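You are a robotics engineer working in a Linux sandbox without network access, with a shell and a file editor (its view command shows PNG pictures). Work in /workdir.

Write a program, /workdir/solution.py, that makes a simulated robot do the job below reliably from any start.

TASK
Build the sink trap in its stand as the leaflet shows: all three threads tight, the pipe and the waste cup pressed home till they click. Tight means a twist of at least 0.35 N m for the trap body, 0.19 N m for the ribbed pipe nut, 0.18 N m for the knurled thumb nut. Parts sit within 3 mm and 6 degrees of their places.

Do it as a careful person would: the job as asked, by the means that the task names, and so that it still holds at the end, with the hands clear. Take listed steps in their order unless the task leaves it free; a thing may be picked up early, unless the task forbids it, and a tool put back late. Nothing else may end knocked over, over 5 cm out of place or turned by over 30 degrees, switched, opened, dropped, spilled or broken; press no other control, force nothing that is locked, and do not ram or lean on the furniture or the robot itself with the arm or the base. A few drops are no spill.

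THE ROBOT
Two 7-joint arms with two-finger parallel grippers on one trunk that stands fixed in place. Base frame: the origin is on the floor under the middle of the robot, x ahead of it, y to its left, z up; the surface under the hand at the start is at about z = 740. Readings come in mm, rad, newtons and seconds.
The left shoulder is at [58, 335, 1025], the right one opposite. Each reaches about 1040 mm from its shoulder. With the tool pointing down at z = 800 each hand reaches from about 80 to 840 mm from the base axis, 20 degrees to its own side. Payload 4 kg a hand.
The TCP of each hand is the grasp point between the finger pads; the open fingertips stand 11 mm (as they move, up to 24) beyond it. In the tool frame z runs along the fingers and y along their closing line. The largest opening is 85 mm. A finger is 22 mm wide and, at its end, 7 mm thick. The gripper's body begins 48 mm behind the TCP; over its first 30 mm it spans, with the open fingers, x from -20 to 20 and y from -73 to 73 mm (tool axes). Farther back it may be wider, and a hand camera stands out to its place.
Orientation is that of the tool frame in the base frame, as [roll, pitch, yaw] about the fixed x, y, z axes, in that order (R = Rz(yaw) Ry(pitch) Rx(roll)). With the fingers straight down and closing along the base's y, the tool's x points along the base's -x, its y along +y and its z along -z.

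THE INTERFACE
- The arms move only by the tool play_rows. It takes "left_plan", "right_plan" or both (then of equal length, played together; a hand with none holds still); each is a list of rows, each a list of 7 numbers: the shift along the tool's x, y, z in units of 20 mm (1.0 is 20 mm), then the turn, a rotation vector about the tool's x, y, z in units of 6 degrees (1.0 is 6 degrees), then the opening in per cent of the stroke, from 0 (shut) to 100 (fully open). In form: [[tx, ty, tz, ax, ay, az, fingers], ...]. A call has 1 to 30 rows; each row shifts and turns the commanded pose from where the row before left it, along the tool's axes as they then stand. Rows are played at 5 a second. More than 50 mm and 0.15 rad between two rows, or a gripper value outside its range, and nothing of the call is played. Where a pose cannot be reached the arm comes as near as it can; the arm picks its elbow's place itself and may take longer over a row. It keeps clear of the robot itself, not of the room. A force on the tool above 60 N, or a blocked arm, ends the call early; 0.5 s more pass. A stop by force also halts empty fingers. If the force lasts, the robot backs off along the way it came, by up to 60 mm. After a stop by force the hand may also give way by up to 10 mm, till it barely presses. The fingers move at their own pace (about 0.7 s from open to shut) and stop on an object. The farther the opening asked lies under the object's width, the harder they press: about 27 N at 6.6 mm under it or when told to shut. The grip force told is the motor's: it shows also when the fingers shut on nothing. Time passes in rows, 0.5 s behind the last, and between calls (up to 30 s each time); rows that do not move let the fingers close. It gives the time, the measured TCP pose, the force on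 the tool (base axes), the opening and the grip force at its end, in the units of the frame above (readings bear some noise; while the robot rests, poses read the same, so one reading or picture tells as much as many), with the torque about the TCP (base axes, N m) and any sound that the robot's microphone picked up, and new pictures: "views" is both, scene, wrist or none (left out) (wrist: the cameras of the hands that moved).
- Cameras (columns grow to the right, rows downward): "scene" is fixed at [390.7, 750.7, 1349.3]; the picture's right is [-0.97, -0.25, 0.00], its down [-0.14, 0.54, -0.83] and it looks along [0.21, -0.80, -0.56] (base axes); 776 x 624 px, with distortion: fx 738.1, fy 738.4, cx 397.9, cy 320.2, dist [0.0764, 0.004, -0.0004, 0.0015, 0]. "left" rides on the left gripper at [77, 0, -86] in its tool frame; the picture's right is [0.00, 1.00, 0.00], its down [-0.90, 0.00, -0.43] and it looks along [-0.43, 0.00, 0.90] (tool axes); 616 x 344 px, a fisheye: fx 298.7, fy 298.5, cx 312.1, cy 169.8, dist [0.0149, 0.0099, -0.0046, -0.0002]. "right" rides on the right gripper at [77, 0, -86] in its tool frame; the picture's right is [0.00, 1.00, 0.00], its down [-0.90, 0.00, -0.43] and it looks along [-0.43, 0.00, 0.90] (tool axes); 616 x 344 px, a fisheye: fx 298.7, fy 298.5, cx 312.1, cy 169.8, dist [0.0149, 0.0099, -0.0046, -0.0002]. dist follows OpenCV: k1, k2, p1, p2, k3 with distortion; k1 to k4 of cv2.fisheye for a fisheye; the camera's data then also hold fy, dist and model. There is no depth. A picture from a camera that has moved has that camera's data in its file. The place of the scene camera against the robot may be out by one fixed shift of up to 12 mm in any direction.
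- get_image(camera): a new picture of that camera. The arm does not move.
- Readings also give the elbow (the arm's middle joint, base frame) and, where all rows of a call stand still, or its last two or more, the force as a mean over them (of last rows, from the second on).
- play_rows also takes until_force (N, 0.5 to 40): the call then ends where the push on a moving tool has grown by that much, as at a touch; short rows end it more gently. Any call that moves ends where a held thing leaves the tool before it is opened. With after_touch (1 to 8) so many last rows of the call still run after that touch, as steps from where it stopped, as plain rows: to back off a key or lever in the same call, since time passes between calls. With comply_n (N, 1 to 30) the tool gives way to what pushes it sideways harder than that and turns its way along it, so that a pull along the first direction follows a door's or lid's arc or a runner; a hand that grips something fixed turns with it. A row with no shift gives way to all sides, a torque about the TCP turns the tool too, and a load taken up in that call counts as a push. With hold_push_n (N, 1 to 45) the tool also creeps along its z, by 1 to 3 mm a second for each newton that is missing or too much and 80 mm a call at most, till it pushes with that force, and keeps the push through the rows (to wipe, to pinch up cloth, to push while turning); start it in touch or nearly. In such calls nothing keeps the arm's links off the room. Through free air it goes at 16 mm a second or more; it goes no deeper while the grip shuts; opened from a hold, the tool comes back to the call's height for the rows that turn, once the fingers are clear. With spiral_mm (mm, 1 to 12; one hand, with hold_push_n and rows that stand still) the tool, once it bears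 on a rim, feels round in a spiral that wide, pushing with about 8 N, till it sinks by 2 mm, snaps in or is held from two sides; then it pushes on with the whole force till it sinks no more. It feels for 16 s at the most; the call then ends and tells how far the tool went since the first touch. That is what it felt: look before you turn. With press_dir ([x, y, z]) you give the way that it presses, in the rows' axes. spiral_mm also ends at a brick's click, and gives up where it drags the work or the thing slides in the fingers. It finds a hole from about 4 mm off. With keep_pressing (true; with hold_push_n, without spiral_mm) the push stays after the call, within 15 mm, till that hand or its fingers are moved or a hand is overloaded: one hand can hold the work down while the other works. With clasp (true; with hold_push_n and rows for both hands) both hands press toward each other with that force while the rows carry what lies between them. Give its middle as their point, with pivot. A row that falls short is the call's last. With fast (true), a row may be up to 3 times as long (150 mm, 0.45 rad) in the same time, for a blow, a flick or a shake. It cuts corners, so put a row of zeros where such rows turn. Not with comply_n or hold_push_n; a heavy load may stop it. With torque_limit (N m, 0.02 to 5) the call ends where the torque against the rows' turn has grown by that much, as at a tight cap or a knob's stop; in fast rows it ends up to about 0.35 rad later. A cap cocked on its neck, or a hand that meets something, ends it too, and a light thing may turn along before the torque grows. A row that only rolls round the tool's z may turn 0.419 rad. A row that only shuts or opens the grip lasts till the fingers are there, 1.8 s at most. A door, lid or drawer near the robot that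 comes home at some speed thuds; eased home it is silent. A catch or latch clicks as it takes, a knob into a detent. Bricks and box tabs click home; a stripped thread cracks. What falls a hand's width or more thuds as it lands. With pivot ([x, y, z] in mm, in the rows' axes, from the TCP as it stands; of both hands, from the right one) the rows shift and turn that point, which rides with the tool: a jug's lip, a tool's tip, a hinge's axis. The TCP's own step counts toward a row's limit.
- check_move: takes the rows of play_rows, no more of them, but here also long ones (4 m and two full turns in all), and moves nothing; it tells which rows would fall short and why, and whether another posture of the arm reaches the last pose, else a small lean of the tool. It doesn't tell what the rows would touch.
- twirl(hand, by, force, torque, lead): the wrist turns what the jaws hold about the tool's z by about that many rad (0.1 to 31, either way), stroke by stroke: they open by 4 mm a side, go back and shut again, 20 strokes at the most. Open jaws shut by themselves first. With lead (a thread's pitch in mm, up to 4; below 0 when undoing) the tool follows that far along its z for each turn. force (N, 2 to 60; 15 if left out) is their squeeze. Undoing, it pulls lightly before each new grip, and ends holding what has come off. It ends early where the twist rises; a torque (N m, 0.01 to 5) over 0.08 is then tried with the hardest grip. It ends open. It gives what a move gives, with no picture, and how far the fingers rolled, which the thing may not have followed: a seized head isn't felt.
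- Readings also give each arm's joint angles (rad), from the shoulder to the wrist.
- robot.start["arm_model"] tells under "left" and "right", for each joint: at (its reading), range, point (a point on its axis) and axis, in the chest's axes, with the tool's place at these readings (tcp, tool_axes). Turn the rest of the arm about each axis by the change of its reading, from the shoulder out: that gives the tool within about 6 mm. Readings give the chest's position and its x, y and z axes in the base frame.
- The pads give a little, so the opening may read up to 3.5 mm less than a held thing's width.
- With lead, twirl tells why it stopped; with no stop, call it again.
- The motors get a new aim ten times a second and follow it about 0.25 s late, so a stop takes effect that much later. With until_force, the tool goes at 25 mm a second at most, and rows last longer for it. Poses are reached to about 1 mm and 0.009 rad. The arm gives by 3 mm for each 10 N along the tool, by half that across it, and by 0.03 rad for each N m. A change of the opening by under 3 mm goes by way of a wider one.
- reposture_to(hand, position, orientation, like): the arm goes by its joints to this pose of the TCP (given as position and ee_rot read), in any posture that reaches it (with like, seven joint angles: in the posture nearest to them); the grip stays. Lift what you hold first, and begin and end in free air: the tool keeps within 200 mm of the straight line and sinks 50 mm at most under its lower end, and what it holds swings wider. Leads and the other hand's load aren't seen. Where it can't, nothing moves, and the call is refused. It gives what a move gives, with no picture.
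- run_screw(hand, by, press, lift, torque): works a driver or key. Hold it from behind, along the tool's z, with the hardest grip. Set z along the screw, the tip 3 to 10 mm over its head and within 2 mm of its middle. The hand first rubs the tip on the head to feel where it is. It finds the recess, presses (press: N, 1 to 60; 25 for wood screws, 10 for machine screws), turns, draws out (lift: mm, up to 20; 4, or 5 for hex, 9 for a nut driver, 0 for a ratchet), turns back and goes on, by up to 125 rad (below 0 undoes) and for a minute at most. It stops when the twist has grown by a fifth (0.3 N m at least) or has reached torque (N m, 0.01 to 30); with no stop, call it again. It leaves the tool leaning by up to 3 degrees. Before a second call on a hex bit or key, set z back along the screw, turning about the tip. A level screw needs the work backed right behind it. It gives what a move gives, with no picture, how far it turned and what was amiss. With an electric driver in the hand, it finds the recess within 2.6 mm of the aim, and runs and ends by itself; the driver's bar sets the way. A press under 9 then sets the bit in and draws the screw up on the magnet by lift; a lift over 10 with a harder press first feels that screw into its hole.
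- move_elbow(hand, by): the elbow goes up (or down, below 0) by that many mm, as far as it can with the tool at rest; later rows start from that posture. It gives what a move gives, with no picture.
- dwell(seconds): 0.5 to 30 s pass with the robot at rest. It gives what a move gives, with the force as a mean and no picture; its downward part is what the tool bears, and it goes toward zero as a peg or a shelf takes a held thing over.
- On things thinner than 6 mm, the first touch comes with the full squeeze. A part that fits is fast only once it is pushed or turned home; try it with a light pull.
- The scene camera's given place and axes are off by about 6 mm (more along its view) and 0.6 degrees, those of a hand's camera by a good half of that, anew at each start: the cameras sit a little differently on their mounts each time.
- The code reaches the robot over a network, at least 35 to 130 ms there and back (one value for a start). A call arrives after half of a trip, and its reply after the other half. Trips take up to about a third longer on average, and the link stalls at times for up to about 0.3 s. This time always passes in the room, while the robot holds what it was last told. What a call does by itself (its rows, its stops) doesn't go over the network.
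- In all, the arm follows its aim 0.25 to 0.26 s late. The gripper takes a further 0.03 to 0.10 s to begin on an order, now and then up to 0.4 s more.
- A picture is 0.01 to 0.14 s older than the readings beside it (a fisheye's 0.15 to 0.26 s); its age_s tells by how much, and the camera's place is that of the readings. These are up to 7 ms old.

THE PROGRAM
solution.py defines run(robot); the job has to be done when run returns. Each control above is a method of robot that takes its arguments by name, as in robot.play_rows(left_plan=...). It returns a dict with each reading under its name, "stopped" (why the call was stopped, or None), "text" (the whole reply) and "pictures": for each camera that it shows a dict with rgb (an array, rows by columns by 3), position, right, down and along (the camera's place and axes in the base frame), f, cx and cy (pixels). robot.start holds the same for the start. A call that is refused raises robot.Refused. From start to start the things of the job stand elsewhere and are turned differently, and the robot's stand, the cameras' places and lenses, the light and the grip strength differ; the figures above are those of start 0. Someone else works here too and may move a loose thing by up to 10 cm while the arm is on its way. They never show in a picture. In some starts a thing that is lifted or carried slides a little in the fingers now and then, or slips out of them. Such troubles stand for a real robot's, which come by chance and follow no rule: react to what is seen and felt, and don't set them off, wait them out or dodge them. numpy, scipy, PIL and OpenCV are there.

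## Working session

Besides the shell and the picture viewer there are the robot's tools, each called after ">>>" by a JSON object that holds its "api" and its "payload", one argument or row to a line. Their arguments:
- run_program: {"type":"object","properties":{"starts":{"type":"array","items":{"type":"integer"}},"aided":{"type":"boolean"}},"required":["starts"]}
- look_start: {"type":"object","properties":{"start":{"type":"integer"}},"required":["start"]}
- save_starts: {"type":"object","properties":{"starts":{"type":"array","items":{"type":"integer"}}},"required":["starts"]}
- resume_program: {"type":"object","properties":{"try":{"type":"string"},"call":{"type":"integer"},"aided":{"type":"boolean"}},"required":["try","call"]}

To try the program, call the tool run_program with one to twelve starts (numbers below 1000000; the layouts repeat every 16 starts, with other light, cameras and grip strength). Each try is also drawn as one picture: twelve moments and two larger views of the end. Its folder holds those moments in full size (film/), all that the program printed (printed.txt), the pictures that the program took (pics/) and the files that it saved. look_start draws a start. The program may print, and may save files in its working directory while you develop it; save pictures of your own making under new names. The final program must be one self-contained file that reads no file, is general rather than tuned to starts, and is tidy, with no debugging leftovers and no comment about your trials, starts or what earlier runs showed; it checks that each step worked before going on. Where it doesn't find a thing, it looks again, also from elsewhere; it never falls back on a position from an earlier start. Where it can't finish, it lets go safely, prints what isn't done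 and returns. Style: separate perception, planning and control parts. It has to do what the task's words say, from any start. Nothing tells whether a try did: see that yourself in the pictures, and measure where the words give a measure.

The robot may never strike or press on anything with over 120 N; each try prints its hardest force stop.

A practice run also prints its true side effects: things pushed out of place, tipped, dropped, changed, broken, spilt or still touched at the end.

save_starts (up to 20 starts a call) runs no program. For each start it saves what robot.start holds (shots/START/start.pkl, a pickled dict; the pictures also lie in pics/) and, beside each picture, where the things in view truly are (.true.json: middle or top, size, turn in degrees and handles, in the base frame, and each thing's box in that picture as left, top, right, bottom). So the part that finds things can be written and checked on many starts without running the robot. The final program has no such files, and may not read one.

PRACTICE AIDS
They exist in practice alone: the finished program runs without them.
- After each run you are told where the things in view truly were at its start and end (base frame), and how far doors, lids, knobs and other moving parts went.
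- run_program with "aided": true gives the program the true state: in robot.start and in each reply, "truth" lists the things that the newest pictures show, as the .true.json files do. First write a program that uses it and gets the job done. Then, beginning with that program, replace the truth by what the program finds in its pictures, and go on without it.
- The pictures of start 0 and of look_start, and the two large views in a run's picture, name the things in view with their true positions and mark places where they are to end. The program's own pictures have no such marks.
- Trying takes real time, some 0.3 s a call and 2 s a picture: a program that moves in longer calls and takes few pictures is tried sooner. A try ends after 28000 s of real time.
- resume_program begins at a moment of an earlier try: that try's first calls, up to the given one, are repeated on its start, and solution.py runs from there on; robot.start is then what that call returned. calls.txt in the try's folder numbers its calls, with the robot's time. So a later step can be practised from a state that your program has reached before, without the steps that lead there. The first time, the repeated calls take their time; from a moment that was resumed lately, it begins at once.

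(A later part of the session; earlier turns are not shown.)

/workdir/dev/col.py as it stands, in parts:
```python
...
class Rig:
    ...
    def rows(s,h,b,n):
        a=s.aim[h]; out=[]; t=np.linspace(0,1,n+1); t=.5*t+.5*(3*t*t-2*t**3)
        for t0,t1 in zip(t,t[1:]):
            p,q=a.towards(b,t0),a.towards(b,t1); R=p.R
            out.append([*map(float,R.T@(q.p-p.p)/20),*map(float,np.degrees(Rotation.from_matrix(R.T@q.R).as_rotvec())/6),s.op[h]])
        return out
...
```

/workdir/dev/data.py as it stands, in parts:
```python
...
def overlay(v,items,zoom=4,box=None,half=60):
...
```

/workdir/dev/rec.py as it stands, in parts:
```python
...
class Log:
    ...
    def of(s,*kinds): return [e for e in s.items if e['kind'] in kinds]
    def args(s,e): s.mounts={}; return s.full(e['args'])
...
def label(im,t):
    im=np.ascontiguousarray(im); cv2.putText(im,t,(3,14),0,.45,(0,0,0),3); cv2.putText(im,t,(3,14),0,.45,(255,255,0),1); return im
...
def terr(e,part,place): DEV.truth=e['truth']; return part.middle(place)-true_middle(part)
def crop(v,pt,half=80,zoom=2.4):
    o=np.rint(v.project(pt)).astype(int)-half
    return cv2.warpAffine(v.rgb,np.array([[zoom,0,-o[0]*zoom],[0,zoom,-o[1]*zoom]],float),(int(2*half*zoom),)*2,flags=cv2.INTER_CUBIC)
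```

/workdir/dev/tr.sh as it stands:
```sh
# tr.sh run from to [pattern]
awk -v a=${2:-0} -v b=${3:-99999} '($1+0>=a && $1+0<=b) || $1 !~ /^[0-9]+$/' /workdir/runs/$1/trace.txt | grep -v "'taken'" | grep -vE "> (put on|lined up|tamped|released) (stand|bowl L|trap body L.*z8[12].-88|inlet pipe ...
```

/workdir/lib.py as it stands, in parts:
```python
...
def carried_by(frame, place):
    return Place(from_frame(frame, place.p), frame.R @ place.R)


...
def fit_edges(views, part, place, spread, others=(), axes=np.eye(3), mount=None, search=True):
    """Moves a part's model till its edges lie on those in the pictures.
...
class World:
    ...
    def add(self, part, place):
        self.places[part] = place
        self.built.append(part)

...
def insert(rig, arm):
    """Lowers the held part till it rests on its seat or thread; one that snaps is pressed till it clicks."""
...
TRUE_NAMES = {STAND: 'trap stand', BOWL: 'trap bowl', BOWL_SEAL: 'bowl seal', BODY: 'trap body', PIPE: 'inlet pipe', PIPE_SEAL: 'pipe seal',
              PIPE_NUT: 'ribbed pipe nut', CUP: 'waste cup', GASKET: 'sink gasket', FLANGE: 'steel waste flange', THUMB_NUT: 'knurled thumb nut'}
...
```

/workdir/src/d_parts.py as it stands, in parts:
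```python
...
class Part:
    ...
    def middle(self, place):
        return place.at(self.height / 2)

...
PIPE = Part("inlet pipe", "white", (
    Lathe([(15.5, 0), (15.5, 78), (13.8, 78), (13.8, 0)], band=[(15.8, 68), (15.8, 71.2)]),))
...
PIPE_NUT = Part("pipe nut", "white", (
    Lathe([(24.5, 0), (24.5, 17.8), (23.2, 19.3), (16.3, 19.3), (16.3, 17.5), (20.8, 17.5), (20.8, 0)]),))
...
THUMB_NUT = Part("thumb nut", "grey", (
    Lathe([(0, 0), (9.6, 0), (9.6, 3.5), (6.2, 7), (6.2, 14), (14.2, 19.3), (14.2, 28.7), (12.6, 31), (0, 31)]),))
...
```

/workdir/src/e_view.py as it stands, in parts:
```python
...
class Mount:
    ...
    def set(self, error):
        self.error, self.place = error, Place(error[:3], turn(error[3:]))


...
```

```bash
cd /workdir && for s in 29 30 16 24 23 19 17 18 20 25 27 21; do echo "== $s: $(W=150 sh dev/tr.sh 034_start$s 0 9999 'in hand' | grep -vE 'seal|gasket' | sed -E 's/^ *[0-9]+ #[0-9]+ in hand //; s/edges//; s/-> //; s/(inlet|trap|waste) //' | python3 -c "
import sys,re
out=[]
for l in sys.stdin:
    n=l.split('[')[0].strip(); v=[float(x) for x in re.findall(r'-?\d+\.\d*',l)]
    if max(map(abs,v[:3]))>1.5 or max(map(abs,v[3:6]))>1.5 or v[-1]<0.5: out.append(l.strip())
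print(' | '.join(out))")"; done; echo; for s in 30 21 24; do echo "=== $s"; W=200 sh dev/tr.sh 034_start$s 0 9999 | grep -vE "elbow" | awk -v k="$( [ $s = 24 ] && echo 'put on the inlet pipe' || echo 'put on the thumb nut')" 'index($0,k){p=1} p' | head -34; done
```

```text
== 29: 
== 30: stand [-0.4 0.7 1.1] [-0.3 -0.8 0.6]  0.48 0.48 | body [0.5 0.5 -0.4] [0.5 0.3 -2.2]  0.60 0.60
== 16: pipe [1.4 0.1 0.3] [0.1 2.2 -0.]  0.43 0.43 | pipe nut [-0.3 0.7 0.1] [-0.1 -0.7 -0.]  0.46 0.46
== 24: stand [0.2 -1. 1.3] [0.4 -0.1 0.9]  0.45 0.45
== 23: stand [0.3 1.1 2.1] [-0.3 -0. 1.4]  0.51 0.51
== 19: pipe nut [-0. 0.1 -0.8] [-0. -1.2 0.]  0.48 0.48
== 17: stand [-1.6 0.8 -0.4] [-0.6 -1.4 0.5]  0.54 0.54
== 18: stand [-0.3 0.7 0.9] [-0.6 -2.3 -0.1]  0.42 0.42 | body [0.9 -0.3 -0.1] [0.4 0.7 5.5]  0.61 0.61 | pipe nut [-0.8 0.8 -5.9] [0. -1.4 -0.]  0.40 0.40
== 20: stand [-0.4 0.9 0.6] [-0.9 -1.7 -0.9]  0.45 0.45 | pipe nut [-1. 0.6 -5.8] [-0. -1.5 -0.]  0.43 0.43 | pipe nut [-0. 0.2 0.5] [-0. -0.3 0.]  0.48 0.48 | pipe nut [-0. 0.1 0.2] [-0. -0.3 -0.]  0.49 0.49 | pipe nut [0.1 0.3 -0.] [0. -0.2 0.]  0.48 0.48 | pipe nut [-0.1 -0. -0.7] [0. 0.2 -0.]  0.49 0.49 | pipe nut [-0. -0.2 0.6] [0. -0.2 0.]  0.48 0.48 | pipe nut [-0.1 0.1 -0.5] [0. 0.3 0.]  0.49 0.49 | pipe nut [-0. -0. 0.2] [0. 0. -0.]  0.49 0.49 | pipe nut [-0. -0. 0.1] [0. -0.2 -0.]  0.49 0.49 | pipe nut [-0. -0. -0.2] [-0. 0.1 -0.]  0.49 0.49 | pipe nut [0.1 0.1 0.2] [-0. 0.2 -0.]  0.48 0.48 | pipe nut [-0. -0.2 0.] [0. -0.2 0.]  0.49 0.49 | pipe nut [0.1 -0. 0.4] [-0. -0.3 -0.]  0.49 0.49 | pipe nut [-0.1 -0.1 -0.4] [0. 0.2 0.]  0.48 0.48 | pipe nut [-0.1 0. -0.2] [-0. -0. -0.]  0.49 0.49 | pipe nut [0. 0.1 0.2] [0. -0. 0.]  0.48 0.48 | pipe nut [0. 0.2 -0.1] [-0. 0.1 -0.]  0.48 0.48 | pipe nut [0. -0.2 0.3] [-0.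 -0. -0.]  0.49 0.49 | pipe nut [0.1 0.1 0.2] [-0. -0.2 -0.]  0.49 0.49 | pipe nut [-0. 0. -0.4] [0. 0.2 0.]  0.49 0.49
== 25: pipe nut [-0.3 0.4 -0.2] [0.1 -1. -0.]  0.47 0.47 | thumb nut [-0.2 0.3 -0.5] [0. -0.6 0.]  0.42 0.42
== 27: 
== 21: stand [-0.1 0.9 1.5] [-1. -0.5 2.3]  0.45 0.45 | body [0.8 0.6 -0.2] [0.2 0.3 0.5]  0.48 0.48 | thumb nut [-10.2 0.1 2.2] [0. -17.8 -0.]  0.45 0.54 | thumb nut [-1.2 0.1 3.2] [0. 0.5 -0.]  0.44 0.55

=== 30
 776 #408 == put on the thumb nut
 776 #408 grasp thumb nut ('right', P([393.6 93.5 777.8] y-135 l[1. 1.]), 0, 44.5)
 781 #412 again thumb nut L([393.8 93.6 736.4] t5.6 y-0) a900 s0.51 e0.59
 781 #412 > close thumb nut L([393.8 93.6 736.4] t5.6 y-0) err [0.7 -1.2 -3.2] T(394 96 z740-771 t180 y-122)
 788 #416 gripped thumb nut 19.8 36.0 [0.3 -0.1 0.7] [-0.8 -0.2 0.4]
 790 #418 PRINT While trying to put on the thumb nut: the thumb nut was not gripped well.
 802 #424 == put on the thumb nut
 802 #424 grasp thumb nut ('left', P([396.2 96.8 777.2] y150 l[-3. -4.]), 0, 44.5)
 806 #428 again thumb nut L([391.6 93.8 737.6] t4.5 y-0) a-1824 s-1.00 e0.02
 814 #432 found thumb nut L([383.2 148. 737.4] t9.2 y0) a1205 s0.67 e0.50
 837 #445 found thumb nut L([385. 145.2 738.8] t3.9 y-0) a1360 s0.43 e0.55
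 837 #445 > located thumb nut L([385. 145.2 738.8] t3.9 y-0) err [-1.1 -3.1 -0.7] T(385 148 z740-771 t180 y-124)
 837 #445 grasp thumb nut ('left', P([382.3 144.5 779.7] y150 l[4. 1.]), 0, 44.5)
 843 #449 again thumb nut L([385.3 147. 737.7] t4.6 y0) a1306 s0.74 e0.64
 843 #449 > close thumb nut L([385.3 147. 737.7] t4.6 y0) err [1.1 -1.9 -1.9] T(385 148 z740-771 t180 y-124)
 852 #455 gripped thumb nut 19.5 36.1 [0.2 0.2 -0.] [0.2 -0.7 1.4]
 855 #457 PRINT While trying to put on the thumb nut: the thumb nut was not gripped well.
 864 #463 == put on the thumb nut
 864 #463 grasp thumb nut ('left', P([387.4 144.6 778.5] y150 l[-3. 3.]), 0, 44.5)
 868 #467 again thumb nut L([384.9 146.9 737.7] t6.6 y0) a1185 s0.66 e0.59
 868 #467 > close thumb nut L([384.9 146.9 737.7] t6.6 y0) err [0.9 -1.6 -1.9] T(385 147 z740-771 t180 y-124)
 875 #471 gripped thumb nut 19.6 35.7 [-0.2 0. 0.1] [-0.5 0.1 0.]
 878 #473 PRINT While trying to put on the thumb nut: the thumb nut was not gripped well.
 887 #479 == put on the thumb nut
 887 #479 grasp thumb nut ('left', P([387.6 143.1 778.4] y150 l[-4. 5.]), 0, 44.5)
 892 #483 again thumb nut L([381.5 147.4 738.2] t14.4 y1) a1201 s0.68 e0.60
 892 #483 > close thumb nut L([381.5 147.4 738.2] t14.4 y1) err [0.3 -1.2 -1.8] T(384 146 z740-771 t180 y-124)
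 900 #488 gripped thumb nut 19.6 35.9 [-0.9 -0.1 0.5] [-1.6 -0.6 1.4]
 902 #490 PRINT While trying to put on the thumb nut: the thumb nut was not gripped well.
 911 #496 == take the hands clear
 911 #496 PRINT Not done: put on the thumb nut; tighten the thumb nut; turn the outlet along the stand; press the snaps home
=== 21
 909 #482 == put on the thumb nut
 909 #482 grasp thumb nut ('right', P([533.5 -16.6 789.2] y-150 l[-0. -0.]), 0, 44.5)
 914 #486 again thumb nut L([534. -17. 748.3] t2.7 y-0) a1531 s0.85 e0.89
 914 #486 > close thumb nut L([534. -17. 748.3] t2.7 y-0) err [0.6 -1.5 1.8] T(534 -15 z747-778 t0 y-167)
 921 #490 gripped thumb nut 28.3 22.0 [-0.1 0.8 1.] [-0.5 -0.9 2.5]
 922 #491 > lifted thumb nut L([536.3 -17.7 782.] t3.1 y-0) err [-0.1 -0.1 0.5] T(537 -17 z781-812 t1 y-167)
 925 #493 in hand thumb nut [-10.2 0.1 2.2] [0. -17.8 -0.] edges 0.45 -> 0.54
 925 #493 upright waste flange [0.9 0.4 -0.] yaw 0.0 edges 0.81/145
 925 #493 > tower waste flange L([425.8 42.9 953.] t0.0 y15) err [0.8 -1.1 0.5] T(425 44 z953-968 t0 y-41)
 928 #495 > lined up thumb nut L([425.4 43. 975.2] t0.1 y15) err [-3.6 -4. -3.3] T(429 47 z973-1015 t21 y-153)
 928 #495 > lined up waste flange L([425.8 42.9 953.] t0.0 y15) err [0.8 -1.1 0.5] T(425 44 z953-968 t0 y-41)
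 930 #496 first touch [0.2 0.4 11.3] [0.3 0.7 0.] []
 930 #496 inserted thumb nut gap 5.3 [0.3 0.7 0.] []
 933 #499 in hand thumb nut [-1.2 0.1 3.2] [0. 0.5 -0.] edges 0.44 -> 0.55
 933 #499 upright waste flange [-0.2 -0.1 0.] yaw -0.0 edges 0.77/151
 933 #499 > tower waste flange L([425.6 42.8 953.] t0.0 y15) err [0.6 -1.2 0.5] T(425 44 z953-968 t0 y-41)
 938 #503 > lined up thumb nut L([425.3 42.5 975.9] t0.3 y15) err [-3.7 -4.5 -6.6] T(429 47 z977-1019 t20 y-152)
 938 #503 > lined up waste flange L([425.6 42.8 953.] t0.0 y15) err [0.6 -1.2 0.5] T(425 44 z953-968 t0 y-41)
 940 #504 first touch [0.1 -0.6 8.] [0.1 0.5 0.2] []
 940 #504 inserted thumb nut gap 2.0 [0.1 0.5 0.2] []
 942 #506 > put on thumb nut L([425.6 42.8 962.] t0.0 y15) err [0.6 -1.2 2.5] T(425 44 z955-995 t78 y172)
 942 #506 > put on waste flange L([425.6 42.8 953.] t0.0 y15) err [0.6 -1.2 0.5] T(425 44 z953-968 t0 y-40)
 942 #506 == tighten the thumb nut
 959 #511 holder [-0.7 1. -0.4 2.4 1.7 -1.2 0.2] [336. 557.9 1244.1]
 967 #516 holding 56.4 [0.2 -0.5 -0.5]
 970 #518 upright thumb nut [2.6 2.3 -0.] yaw 0.0 edges 0.46/37
 970 #518 > tower thumb nut L([428.2 45. 962.] t0.0 y15) err [3.2 1. 2.5] T(425 44 z955-995 t79 y170)
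 983 #523 shut 18.4 22.0 [1.5 -5.1 6.7] [-0.2 -0. -0.] []
 983 #523 PRINT While trying to tighten the thumb nut: the part to be turned is not between the fingers.
1010 #531 == tighten the thumb nut
1024 #535 holder [-0.6 1. -0.4 2.4 1.7 -1.2 0.2] [339.5 547.2 1248.2]
1034 #542 holding 57.2 [0.2 -0.3 0.3]
1037 #544 upright thumb nut [1.8 2.8 0.] yaw 0.0 edges 0.46/37
1037 #544 > tower thumb nut L([430. 47.8 962.] t0.0 y15) err [3. 3.8 2.5] T(427 44 z952-999 t74 y-168)
=== 24
 418 #219 == put on the inlet pipe
 418 #219 grasp inlet pipe None
 422 #222 grasp inlet pipe ('right', P([418.9 250.3 766.2] y-180 l[52. -0.]), 38, 47)
 427 #223 ! ['right hand out of reach, approached as far as the arm can: row 17 (row 17: the arm would meet the other arm; short by 3.0 mm and 0.0 rad)']
 427 #223 travel fell short [('right', P([332.7 228.7 840.5] y-180 l[50. -0.]), P([332.7 250.4 834.5] y-180 l[52. -0.]))]
 428 #224 ! ['right hand out of reach, approached as far as the arm can: row 1 (row 1: the arm would meet the other arm; short by 23.0 mm and 0.035 rad)']
 428 #224 travel fell short [('right', P([332.6 228.5 840.3] y-180 l[50. 0.]), P([332.7 250.4 834.5] y-180 l[52. -0.]))]
 429 #225 ! ['right hand out of reach, approached as far as the arm can: row 1 (row 1: the arm would meet the other arm; short by 23.0 mm and 0.035 rad)']
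 429 #225 travel fell short [('right', P([332.6 228.5 840.4] y-180 l[50. 0.]), P([332.7 250.4 834.5] y-180 l[52. -0.]))]
 429 #225 PRINT While trying to put on the inlet pipe: a hand did not get to its goal.
 433 #228 ! ['right hand out of reach, approached as far as the arm can: row 1 (row 1: the arm would meet the other arm; short by 35.0 mm and 0.0 rad)']
 440 #231 == put on the inlet pipe
 440 #231 grasp inlet pipe None
 440 #233 grasp inlet pipe ('right', P([418.9 250.3 766.2] y-180 l[52. -0.]), 38, 47)
 445 #234 ! ['right hand out of reach, approached as far as the arm can: row 18 (row 18: the arm would meet the other arm; short by 21.0 mm and 0.035 rad)']
 445 #234 travel fell short [('right', P([332.7 229.3 842.] y-180 l[50. -0.]), P([332.7 250.4 834.5] y-180 l[52. -0.]))]
 446 #235 ! ['right hand out of reach, approached as far as the arm can: row 1 (row 1: the arm would meet the other arm; short by 23.0 mm and 0.035 rad)']
 446 #235 travel fell short [('right', P([332.7 229. 842.5] y-180 l[50. 0.]), P([332.7 250.4 834.5] y-180 l[52. -0.]))]
 447 #236 ! ['right hand out of reach, approached as far as the arm can: row 1 (row 1: the arm would meet the other arm; short by 23.0 mm and 0.035 rad)']
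 447 #236 travel fell short [('right', P([332.7 229. 842.5] y-180 l[50. 0.]), P([332.7 250.4 834.5] y-180 l[52. -0.]))]
 447 #236 PRINT While trying to put on the inlet pipe: a hand did not get to its goal.
 451 #239 ! ['right hand out of reach, approached as far as the arm can: row 1 (row 1: the arm would meet the other arm; short by 22.0 mm and 0.0 rad)']
 457 #242 == put on the inlet pipe
 457 #242 grasp inlet pipe None
 457 #244 grasp inlet pipe ('right', P([418.9 250.3 766.2] y-180 l[52. -0.]), 38, 47)
 462 #245 ! ['right hand out of reach, approached as far as the arm can: row 17 (row 17: the arm would meet the other arm; short by 6.0 mm and 0.0 rad)']
 462 #245 travel fell short [('right', P([334. 227.6 843.2] y-180 l[50. -0.]), P([332.7 250.4 834.5] y-180 l[52. -0.]))]
 463 #246 ! ['right hand out of reach, approached as far as the arm can: row 1 (row 1: the arm would meet the other arm; short by 23.0 mm and 0.035 rad)']
 463 #246 travel fell short [('right', P([333.8 227.7 843.6] y-180 l[50. 0.]), P([332.7 250.4 834.5] y-180 l[52. -0.]))]
 464 #247 ! ['right hand out of reach, approached as far as the arm can: row 1 (row 1: the arm would meet the other arm; short by 26.0 mm and 0.035 rad)']
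 464 #247 travel fell short [('right', P([333.9 227.7 843.6] y-180 l[50. 0.]), P([332.7 250.4 834.5] y-180 l[52. -0.]))]
 464 #247 PRINT While trying to put on the inlet pipe: a hand did not get to its goal.
 475 #253 == put on the inlet pipe
 475 #253 grasp inlet pipe None
```

```bash
cd /workdir && cat > w/r3.py <<'EOF'
import sys,glob; sys.path.insert(0,'/workdir/dev')
from rec import *
for run in sorted(glob.glob('runs/03[3-9]_*')):
    L=Log(run[5:]); o=[]; seen=set()
    es=L.of('find_in_hand'); rows=[]
    for e in es:
        v,part,hold=L.args(e); out=L.out(e)
        if part in seen: continue
        seen.add(part)
        a=carried_by(v.tool,hold); t=e['truth'][TRUE_NAMES[part]]
        rows.append((part,terr(e,part,a),a.tilt,t['tilt'],terr(e,part,carried_by(v.tool,out)) if out else np.zeros(3),carried_by(v.tool,out).tilt if out else -1,v.tool))
    med=np.median([r[1] for r in rows],0)
    for part,ea,ta,tt,eb,tb,tool in rows:
        if np.linalg.norm(ea-med)>1.8 or abs(ta-tt)>2.5 or np.linalg.norm(eb-med)>1.8:
            o.append(f'{part.name} prior{(ea-med)@tool.R} t{ta:.0f} true t{tt} fit{(eb-med)@tool.R} t{tb:.0f}')
    print(run[5:],len(rows),' | '.join(o))
EOF
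python3 w/r3.py; cat src/e_view.py
```

```text
033_start0 11 
033_start11 6 
033_start3 2 
033_start7 11 bowl seal prior[-0.9 -0.6  0.8] t0 true t3 fit[-0.9 -0.6  0.8] t0 | sink gasket prior[-0.4 -0.2  0.6] t0 true t5 fit[-2.6 -0.2  0.6] t0 | thumb nut prior[-1.8  0.  -0. ] t78 true t80 fit[-0.8  0.1 -0.6] t77
034_start16 11 inlet pipe prior[-1.6  1.1  1.4] t0 true t1 fit[-1.4  1.3  2.7] t2
034_start17 5 stand prior[ 1.8 -0.3  0. ] t0 true t1 fit[ 0.8  0.3 -0.4] t1
034_start18 9 pipe seal prior[-0.2  0.1  1.8] t0 true t1 fit[-0.4  1.2  1.5] t1 | pipe nut prior[ 1.2 -0.6  6.1] t0 true t0 fit[0.6 0.2 0.2] t2
034_start19 9 bowl seal prior[-1.3 -0.2  1.5] t0 true t3 fit[-1.2 -0.4  1.2] t2 | sink gasket prior[-1.3  0.2 -1.8] t0 true t2 fit[ 1.2 -1.1 -2.5] t1
034_start20 7 bowl seal prior[-0.  -0.4  1.1] t0 true t3 fit[-0.2  0.8  1.1] t1 | pipe nut prior[ 0.  -0.7  5.7] t0 true t0 fit[-0.7 -0.1 -0.1] t1
034_start21 11 stand prior[ 0.1 -1.3  0.2] t0 true t0 fit[ 0.3 -0.7  1.7] t1 | bowl seal prior[1.  0.4 0.8] t0 true t1 fit[-1.7  0.6  1.3] t3 | thumb nut prior[-0.1 -0.6 -1.4] t0 true t4 fit[-5.6 -0.5  1.6] t18
034_start23 8 
034_start24 4 
034_start25 11 stand prior[-0.6  0.6  1. ] t0 true t1 fit[0.8 1.1 1.6] t1
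034_start27 10 sink gasket prior[-0.2  0.5  0.5] t0 true t8 fit[-0.3  0.3  0.1] t4
034_start29 5 
034_start30 10 


# ---------------------------------------------------------------- perception: pictures

class Mount:
    """How a hand's camera really sits, against its given place: a shift and a turn in its own axes."""

    def __init__(self):
        self.set(np.zeros(6))

    def set(self, error):
        self.error, self.place = error, Place(error[:3], turn(error[3:]))


class View:
    """One picture of a hand's camera."""

    def __init__(self, picture, mount, tool, opening):
        self.rgb = np.asarray(picture["rgb"], np.uint8)
        axes = np.array([picture["right"], picture["down"], picture["along"]], float).T
        self.given = Place(np.array(picture["position"], float), Rotation.from_matrix(axes).as_matrix())
        self.focal = np.array([picture["f"], picture.get("fy", picture["f"])], float)
        self.centre = np.array([picture["cx"], picture["cy"]], float)
        self.dist = np.array(picture["dist"], float)
        self.mount, self.tool, self.opening = mount, tool, opening
        self.size = np.array(self.rgb.shape[1::-1])

    @property
    def camera(self):
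        return carried_by(self.given, self.mount.place)

    def bend(self, angle):
        k, square = self.dist, angle * angle
        return angle * (1 + square * (k[0] + square * (k[1] + square * (k[2] + square * k[3]))))

    def project(self, points):
        q = into_frame(self.camera, points)
        off = np.hypot(q[..., 0], q[..., 1]) + 1e-9
        bent = self.bend(np.minimum(np.arctan2(off, q[..., 2]), 1.45))
        return self.centre + self.focal * q[..., :2] * (bent / off)[..., None]

    def sample(self, image, pixels, smooth=True):
        """The image's values at these pixels, and zero outside it."""
        flat = np.asarray(pixels, np.float32).reshape(-1, 2)
        padded = np.pad(flat, ((0, -len(flat) % 512), (0, 0))).reshape(-1, 512, 2)
        values = cv2.remap(image, padded, None, cv2.INTER_CUBIC if smooth else cv2.INTER_NEAREST)
        return values.reshape(-1, *image.shape[2:])[:len(flat)].reshape(pixels.shape[:-1] + image.shape[2:])

    def on_plane(self, frame):
        """Where the line of sight of every second pixel meets the frame's x-y plane, in that frame."""
        flat = (np.indices(self.size).T[::2, ::2] + 0.5 - self.centre) / self.focal
        table = np.linspace(0, 1.45, 200)
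        angle = np.interp(np.linalg.norm(flat, axis=-1, keepdims=True), self.bend(table), table)
        camera = relative_to(frame, self.camera)
        rays = np.dstack([unit(flat) * np.sin(angle), np.cos(angle)]) @ camera.R.T
        return camera.p + rays * (camera.p[2] / np.maximum(-rays[..., 2:], 1e-3))

    def paint(self, hulls, frame):
        """The pixels covered by convex sets of points given in a frame."""
        mask = np.zeros(self.rgb.shape[:2], np.uint8)
        pixels = np.rint(self.project(from_frame(frame, np.vstack(hulls))) * 8).astype(np.int32)
        for corners in np.split(pixels, np.cumsum([len(hull) for hull in hulls])[:-1]):
            cv2.fillConvexPoly(mask, cv2.convexHull(corners), 1, shift=3)
        return mask

    def outline(self, part, place):
        """The pixels that a part covers."""
        mask = np.zeros(self.rgb.shape[:2], np.uint8)
        for piece in part.pieces:
            solid = self.paint(piece.hulls, place)
            if piece.bore:
                solid[self.paint(piece.bore[:1], place) & self.paint(piece.bore[1:], place) > 0] = 0
            mask |= solid
        return mask

    @cached_property
    def usable(self):
        """1 where neither the hand's own fingers nor the lens's dark corners are in the way."""
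        hidden = self.paint([block.skin(15) for block in finger_blocks(self.opening)], self.tool)
        rows, columns = np.indices(hidden.shape)
        hidden[np.hypot(columns - self.size[0] / 2, rows - self.size[1] / 2) > 0.53 * self.size[0]] = 1
        hidden[[0, -1]] = hidden[:, [0, -1]] = 1
        return 1 - cv2.dilate(hidden, np.ones((5, 5), np.uint8))

    @cached_property
    def tints(self):
        """How red, blue and bright each pixel is; the green board sets the white balance and the exposure."""
        light = np.log(cv2.GaussianBlur(self.rgb.astype(np.float32), (0, 0), 0.7) + 8)
        red, blue, bright = light[..., 0] - light[..., 1], light[..., 2] - light[..., 1], light[..., 1]
        board = (red < -0.24) & (blue < -0.04) & (blue > -0.42) & (bright > 4)
        if board.sum() < 1500:
            return red - 0.02, blue + 0.05, bright - np.median(bright) + 0.2
        return (red - np.clip(np.median(red[board]) + 0.39, -0.1, 0.1),
                blue - np.clip(np.median(blue[board]) + 0.17, -0.15, 0.1), bright - np.median(bright[board]))

    def likeness(self, colour):
        """How much each pixel looks like the colour, from -1 to 1; 0 where it does not tell."""
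        red, blue, bright = self.tints
        green, wood = -0.92 * red - 0.4 * blue, 0.55 * red - 0.83 * blue
        lit, tests = 1, {
            "green": [(green, 0.15, 0.3), (blue, 0.1, 0)],
            "blue": [(blue, 0.05, 0.3)],
            "red": [(red, 0.15, 0.5), (blue + 0.3 * red, -0.25, -0.05)],
            "brown": [(wood, 0.36, 0.52), (red, 0.1, 0.25)],
        }.get(colour)
        if colour == "black":
            groove = cv2.morphologyEx(bright, cv2.MORPH_BLACKHAT, np.ones((19, 19), np.uint8))
            tests = [(bright, -0.3, -0.6), (groove, 0.25, 0.65), (green, 0.42, 0.3)]
        elif tests is None:
            lit = np.clip((bright + 1.2) / 0.5, 0, 1)
            tests = [(green, 0.27, 0.13), (wood, 0.24, 0.12), (blue, 0.25, 0.15), (red, 0.4, 0.3)]
            tests += {"white": [(np.maximum(bright, -0.6), -1, 0.3)],
                      "grey": [(np.minimum(bright, 0.6), 1.2, 0.2)]}.get(colour, [])
        return (np.minimum.reduce([ramp(*test) for test in tests]) * lit * self.usable).astype(np.float32)


def ramp(values, low, high):
    """-1 at `low` and 1 at `high`."""
    return np.clip((values - low) / (high - low), 0, 1) * 2 - 1


# ---------------------------------------------------------------- perception: fitting a shape to edges

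STANDS_OUT_BY = {"white": (0, 0, 1), "black": (0, -1, 0), "red": (1, -1, 0), "blue": (0, -1, 1)}


@dataclass
class Edges:
    """Points on a model's edges, as a view shows them. Where `sided`, the normal points off the part."""
    points: np.ndarray
    pixels: np.ndarray
    normals: np.ndarray
    sided: np.ndarray
    weights: np.ndarray


def visible_edges(view, part, place, others=(), spacing=2.5):
    eye = view.camera.p
    found = [piece.edges(into_frame(place, eye), spacing) for piece in part.pieces]
    points, along, out = (np.vstack(column) @ place.R.T for column in zip(*found))
    points = points + place.p
    keep = view.sample(view.usable, view.project(points), smooth=False) > 0
    steps = np.geomspace(0.8, 110, 45)[:, None]
    for thing, where in [(part, place), *others]:
        sight = points[keep, None] + steps * unit(eye - points[keep])[:, None]
        keep[keep] = thing.distance(where, sight).min(1, initial=1) > -0.2
    points, pixels = points[keep], view.project(points[keep])
    along = (view.project(points + along[keep] / 10) - pixels) * 10
    normals = unit(along)[:, ::-1] * [1, -1]
    outward = ((view.project(points + out[keep] / 10) - pixels) * normals).sum(1)
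    return Edges(points, pixels, normals * np.where(outward < 0, -1, 1)[:, None], outward != 0,
                 np.minimum(np.linalg.norm(along, axis=1) / 3, 1))


def edge_peaks(view, edges, colour, reach):
    """Along each normal: the offsets (pixels) at which the picture has edges, and their strength, 0 to 1."""
    offsets = np.arange(-reach - 1.5, reach + 2, 0.5)
    line = edges.pixels[:, None] + offsets[:, None] * edges.normals[:, None]
    aside = edges.normals[:, None, ::-1] * [1.2, -1.2]
    shades = np.sqrt(sum(view.sample(view.rgb, line + k * aside).astype(float) for k in (-1, 0, 1)) / 3 + 25)
    change = shades[:, 2:] - shades[:, :-2]
    slope = np.linalg.norm(change, axis=-1)
    before, here, after = slope[:, :-2], slope[:, 1:-1], slope[:, 2:]
    shift = np.clip((after - before) / np.maximum(4 * here - 2 * before - 2 * after, 1e-6), -0.5, 0.5)
    strength = np.where((here > before) & (here >= after), here ** 2 / (here ** 2 + 0.5 ** 2), 0)
    wrong_way = edges.sided[:, None] & (change[:, 1:-1] @ STANDS_OUT_BY.get(colour, (0, 0, 0)) > 0)
    return offsets[2:-2] + shift / 2, strength * np.where(wrong_way, 0.25, 1) * edges.weights[:, None]


def edge_rates(view, edges, about, axes):
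    """How far each edge point moves along its normal for a shift (mm) and a turn (degrees) about a point."""
    pull = np.stack([((view.project(edges.points + d) - edges.pixels) * edges.normals).sum(1) / 0.05
                     for d in np.eye(3) * 0.05], 1)
    return np.hstack([pull @ axes, np.radians(np.cross(edges.points - about, pull)) @ axes])


def agreement(offsets, strength, expected, width):
    return strength * np.exp(-0.5 * ((offsets - expected[..., None]) / width) ** 2)


def best_guess(offsets, strength, rates, spread, count=2500):
    """The one of many trial moves that puts most of the model's edges on edges of the picture."""
    reach, some = offsets.shape[1] / 4, slice(None, None, 1 + len(rates) // 400)
    table, rates = ndimage.maximum_filter1d(strength[some], 3, axis=1), rates[some]
    table = np.pad(ndimage.gaussian_filter1d(table, 1.5, axis=1), ((0, 0), (1, 1))).astype(np.float32)
    chance, best = np.random.default_rng(0), np.zeros(len(spread))
    for scale in (1.0, 0.4):
        trials = np.vstack([best, best + chance.normal(size=(count, len(spread))) * spread * scale])
        cells = np.clip((trials @ rates.T + reach) * 2 + 1, 0, table.shape[1] - 1).astype(int)
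        best = trials[table[np.arange(len(table)), cells].sum(1).argmax()]
    return best


@dataclass
class Fit:
    place: Place
    edges: float
    length: float


def fit_edges(views, part, place, spread, others=(), axes=np.eye(3), mount=None, search=True):
    """Moves a part's model till its edges lie on those in the pictures.

    `spread` tells how far off the given place may be: mm along, then degrees about, the three `axes`.
    With `mount`, the error of that camera mount is fitted too. Blur may swell or shrink the outline a little.
    """
    spread = np.array([*spread, *([3, 3, 3, 0.4, 0.4, 0.4] if mount else []), 0.6], float)
    moved, step = np.concatenate([np.zeros(6), mount.error if mount else [], [0]]), np.zeros(len(spread))
    for reach, widths in [(16 if search else 6, (2.0, 1.5)), (6, (1.5, 1.2, 1.0)), (3, (0.9, 0.8, 0.7))]:
        about, found = part.middle(place), []
        for view in views:
            edges = visible_edges(view, part, place, others)
            if len(edges.points):
                rates = [edge_rates(view, edges, about, axes), edges.sided]
                if mount:
                    rates.insert(1, -edge_rates(view, edges, view.camera.p, view.camera.R))
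                found.append((*edge_peaks(view, edges, part.colour, reach), np.column_stack(rates), edges.weights))
        if not found:
            return Fit(place, 0.0, 0)
        offsets, strength, rates, length = (np.concatenate(column) for column in zip(*found))
        step = best_guess(offsets, strength, rates, spread) if reach > 6 else np.append(step[:-1] * 0, step[-1])
        for width in np.repeat(widths, 2):
            weights = agreement(offsets, strength, rates @ step, width)
            total = weights.sum(1)
            aim = (weights * offsets).sum(1) / (total + 1e-9)
            weighted = rates.T * np.minimum(total, 1) * 0.3
            step = np.linalg.solve(weighted @ rates + np.diag(spread ** -2), weighted @ aim - moved / spread ** 2)
        place = place.turned(turn(axes @ step[3:6]), about).moved(axes @ step[:3])
        moved[:-1] += step[:-1]
        if mount:
            mount.set(moved[6:-1])
    return Fit(place, agreement(offsets, strength, rates @ step, 0.8).max(1).sum() / length.sum(), length.sum())
```

```bash
cd /workdir && cat dev/data.py | grep -A14 "def overlay"; cat > w/r1.py <<'EOF'
import sys; sys.path.insert(0,'/workdir/dev')
from rec import *
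ims=[]
for s,P in ((21,THUMB_NUT),(25,THUMB_NUT),(27,THUMB_NUT),(16,THUMB_NUT),(18,PIPE_NUT),(25,PIPE_NUT),(27,PIPE_NUT),(16,PIPE)):
    L=Log(f'034_start{s}')
    for e in L.of('find_in_hand'):
        v,part,hold=L.args(e)
        if part is P:
            ims.append(label(crop(v,P.middle(carried_by(v.tool,hold)),80,2.2),f'{s}')); break
cv2.imwrite('w/r1.png',cv2.cvtColor(np.vstack([np.hstack(ims[:4]),np.hstack(ims[4:8])]),cv2.COLOR_RGB2BGR))
EOF
python3 w/r1.py
```

```text
def overlay(v,items,zoom=4,box=None,half=60):
    c=v.project(items[0][0].middle(items[0][1])) if box is None else np.array(box,float)
    o=np.rint(c).astype(int)-half
    im=cv2.warpAffine(v.rgb.astype(np.uint8),np.array([[zoom,0,-o[0]*zoom],[0,zoom,-o[1]*zoom]],float),(int(2*half*zoom),)*2,flags=cv2.INTER_CUBIC)
    for i,(P,pl) in enumerate(items):
        px=visible_edges(v,P,pl,items[:i]+items[i+1:]).pixels
        for q in (px-o)*zoom: cv2.circle(im,tuple(np.rint(q*16).astype(int)),14,(255,0,255),-1,cv2.LINE_AA,4)
    return im
```

View /workdir/w/r1.png

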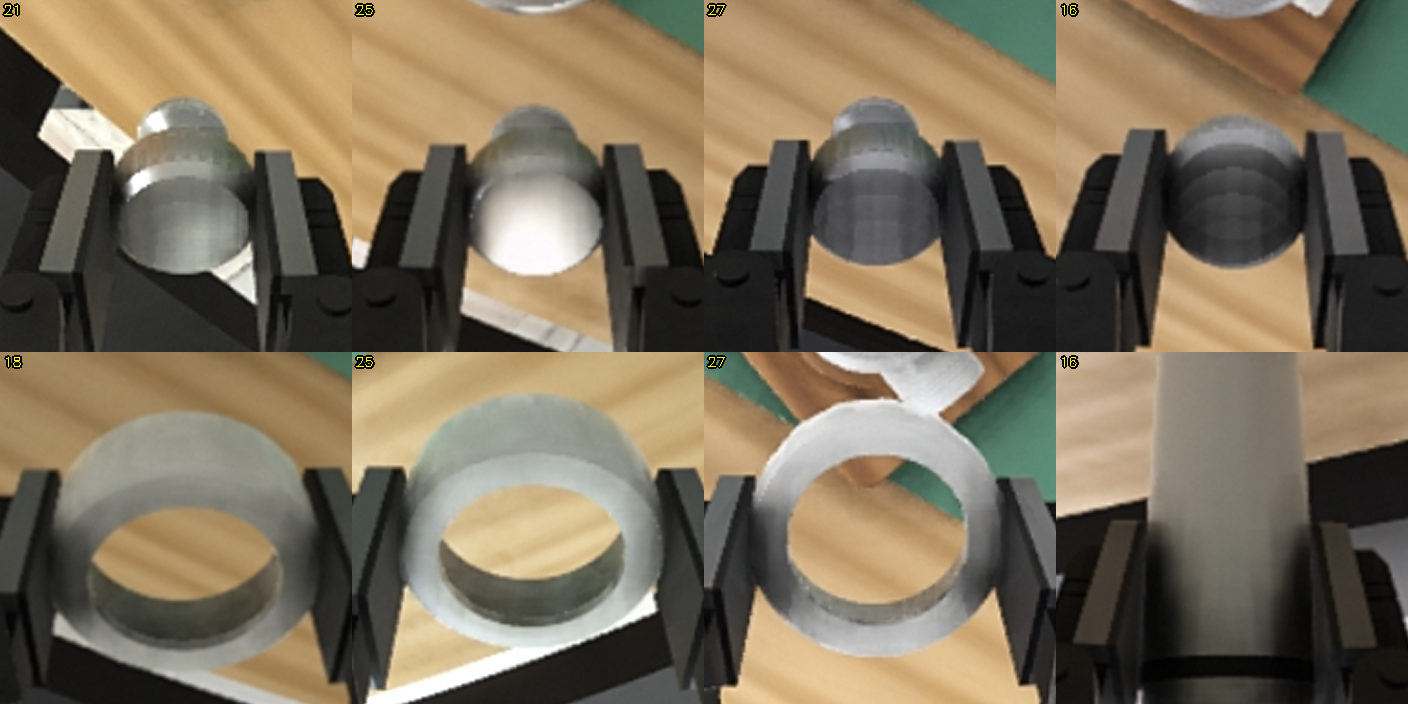

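```bash
cd /workdir && cat > w/r1.py <<'EOF'
import sys; sys.path.insert(0,'/workdir/dev')
from rec import *
ims=[]
for s,P in ((21,THUMB_NUT),(25,THUMB_NUT),(27,THUMB_NUT),(25,PIPE_NUT),(19,PIPE_NUT),(16,PIPE_NUT)):
    L=Log(f'034_start{s}')
    for e in L.of('find_in_hand'):
        v,part,hold=L.args(e)
        if part is P:
            f=fit_edges([v],part,carried_by(v.tool,hold),(0.45,0.4,1.5,.7,3,.1),axes=v.tool.R)
            h=50 if P is THUMB_NUT else 75
            ims.append(label(overlay(v,[(P,f.place)],zoom=450/2/h,half=h),f'{s} {f.edges:.2f}')); break
cv2.imwrite('w/r1.png',cv2.cvtColor(np.vstack([np.hstack(ims[:3]),np.hstack(ims[3:6])]),cv2.COLOR_RGB2BGR))
EOF
python3 w/r1.py; sed -n '/^class Lathe/,/^class Block/p' src/c_geom.py
```

```text
class Lathe:
    """A solid of revolution. Its profile, (radius, height), runs up the outside and down the inside."""
    GRAIN, BORDER = 0.25, 12.0

    def __init__(self, profile, frame=None, band=()):
        self.profile = np.array(profile, float)
        self.frame = frame or Place(np.zeros(3))
        self.band = band
        self.high = self.profile.max(0) + self.BORDER
        self.low = np.array([0.0, self.profile[:, 1].min() - self.BORDER])
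        solid = np.zeros(np.rint((self.high - self.low) / self.GRAIN).astype(int)[::-1] + 1, np.uint8)
        cv2.fillPoly(solid, [np.rint((self.profile - self.low) / self.GRAIN * 16).astype(np.int32)], 1, shift=4)
        outside, inside = (ndimage.distance_transform_edt(solid == v) for v in (0, 1))
        self.field = (outside - np.maximum(inside - 1, 0)) * self.GRAIN

    def distance(self, points):
        q = into_frame(self.frame, points)
        flat = np.stack([np.hypot(q[..., 0], q[..., 1]), q[..., 2]], -1)
        near = np.clip(flat, self.low, self.high)
        cell = np.rint((near - self.low) / self.GRAIN).astype(int)
        return self.field[cell[..., 1], cell[..., 0]] + np.linalg.norm(flat - near, axis=-1)

    def edges(self, eye, spacing):
        """The rims and the outline as seen from `eye`: points, steps along them, and the way out of the solid."""
        eye, found = into_frame(self.frame, eye), []
        sides = np.roll(self.profile, -1, 0) - self.profile
        faces = unit(sides)[:, ::-1] * [1, -1]
        for (r, h), below, above in zip(self.profile, np.roll(faces, 1, 0), faces):
            a = np.linspace(0, 360, int(2 * np.pi * r / spacing), endpoint=False)
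            sight = np.stack([heading(a) @ eye - r, np.full(len(a), eye[2] - h)], 1)
            outline = (sight @ below) * (sight @ above) < 0
            out = (heading(a) * (below + above)[0] + UP * (below + above)[1]) * outline[:, None]
            rim = np.stack([heading(a) * r + UP * h, heading(a + 90), out], 1)
            found.append(rim[outline | (below @ above < 0.4)])
        for (r, h), inward in zip(self.band, (UP, -UP)):
            a = np.linspace(0, 360, int(2 * np.pi * r / spacing), endpoint=False)
            found.append(np.stack([heading(a) * r + UP * h, heading(a + 90), np.tile(inward, (len(a), 1))], 1))
        for start, side, (out, up) in zip(self.profile, sides, faces):
            cosine = (out * start[0] + up * (start[1] - eye[2])) / max(out * np.hypot(*eye[:2]), 1e-6)
            if out > 0.1 and abs(cosine) < 0.98:
                count = int(np.linalg.norm(side) / spacing)
                line = np.array([[start + side * (k + 0.5) / count, unit(side), (out, up)] for k in range(count)])
                for a in bearing(eye) + np.degrees(np.arccos(cosine)) * np.array([-1, 1]):
                    found.append(line.reshape(-1, 3, 2) @ np.array([heading(a), UP]))
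        points, along, out = np.vstack(found).swapaxes(0, 1)
        return from_frame(self.frame, points), along @ self.frame.R.T * spacing, out @ self.frame.R.T

    def circle(self, radius, height):
        return from_frame(self.frame, heading(np.arange(0, 360, 15)) * radius + UP * height)

    @cached_property
    def hulls(self):
        """Convex sets of points whose pictures together cover the outline."""
        return [np.vstack([self.circle(*a), self.circle(*b)])
                for a, b in zip(self.profile, self.profile[1:]) if b[1] > a[1]]

    @cached_property
    def bore(self):
        """The two ends of the hole that goes right through, if there is one."""
        top = self.profile[self.profile[:, 1] == self.profile[:, 1].max()][-1]
        return [self.circle(*top), self.circle(*self.profile[-1])] if self.profile[:, 0].min() > 0 else []


class Squashed:
    """A solid, shrunk along its y axis."""

    def __init__(self, solid, share):
        self.solid, self.scale = solid, np.array([1, share, 1])
        self.hulls = [hull * self.scale for hull in solid.hulls]

    def distance(self, points):
        return self.solid.distance(points / self.scale)

    def edges(self, eye, spacing):
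        return [column * self.scale for column in self.solid.edges(eye / self.scale, spacing)]


class Block:
```

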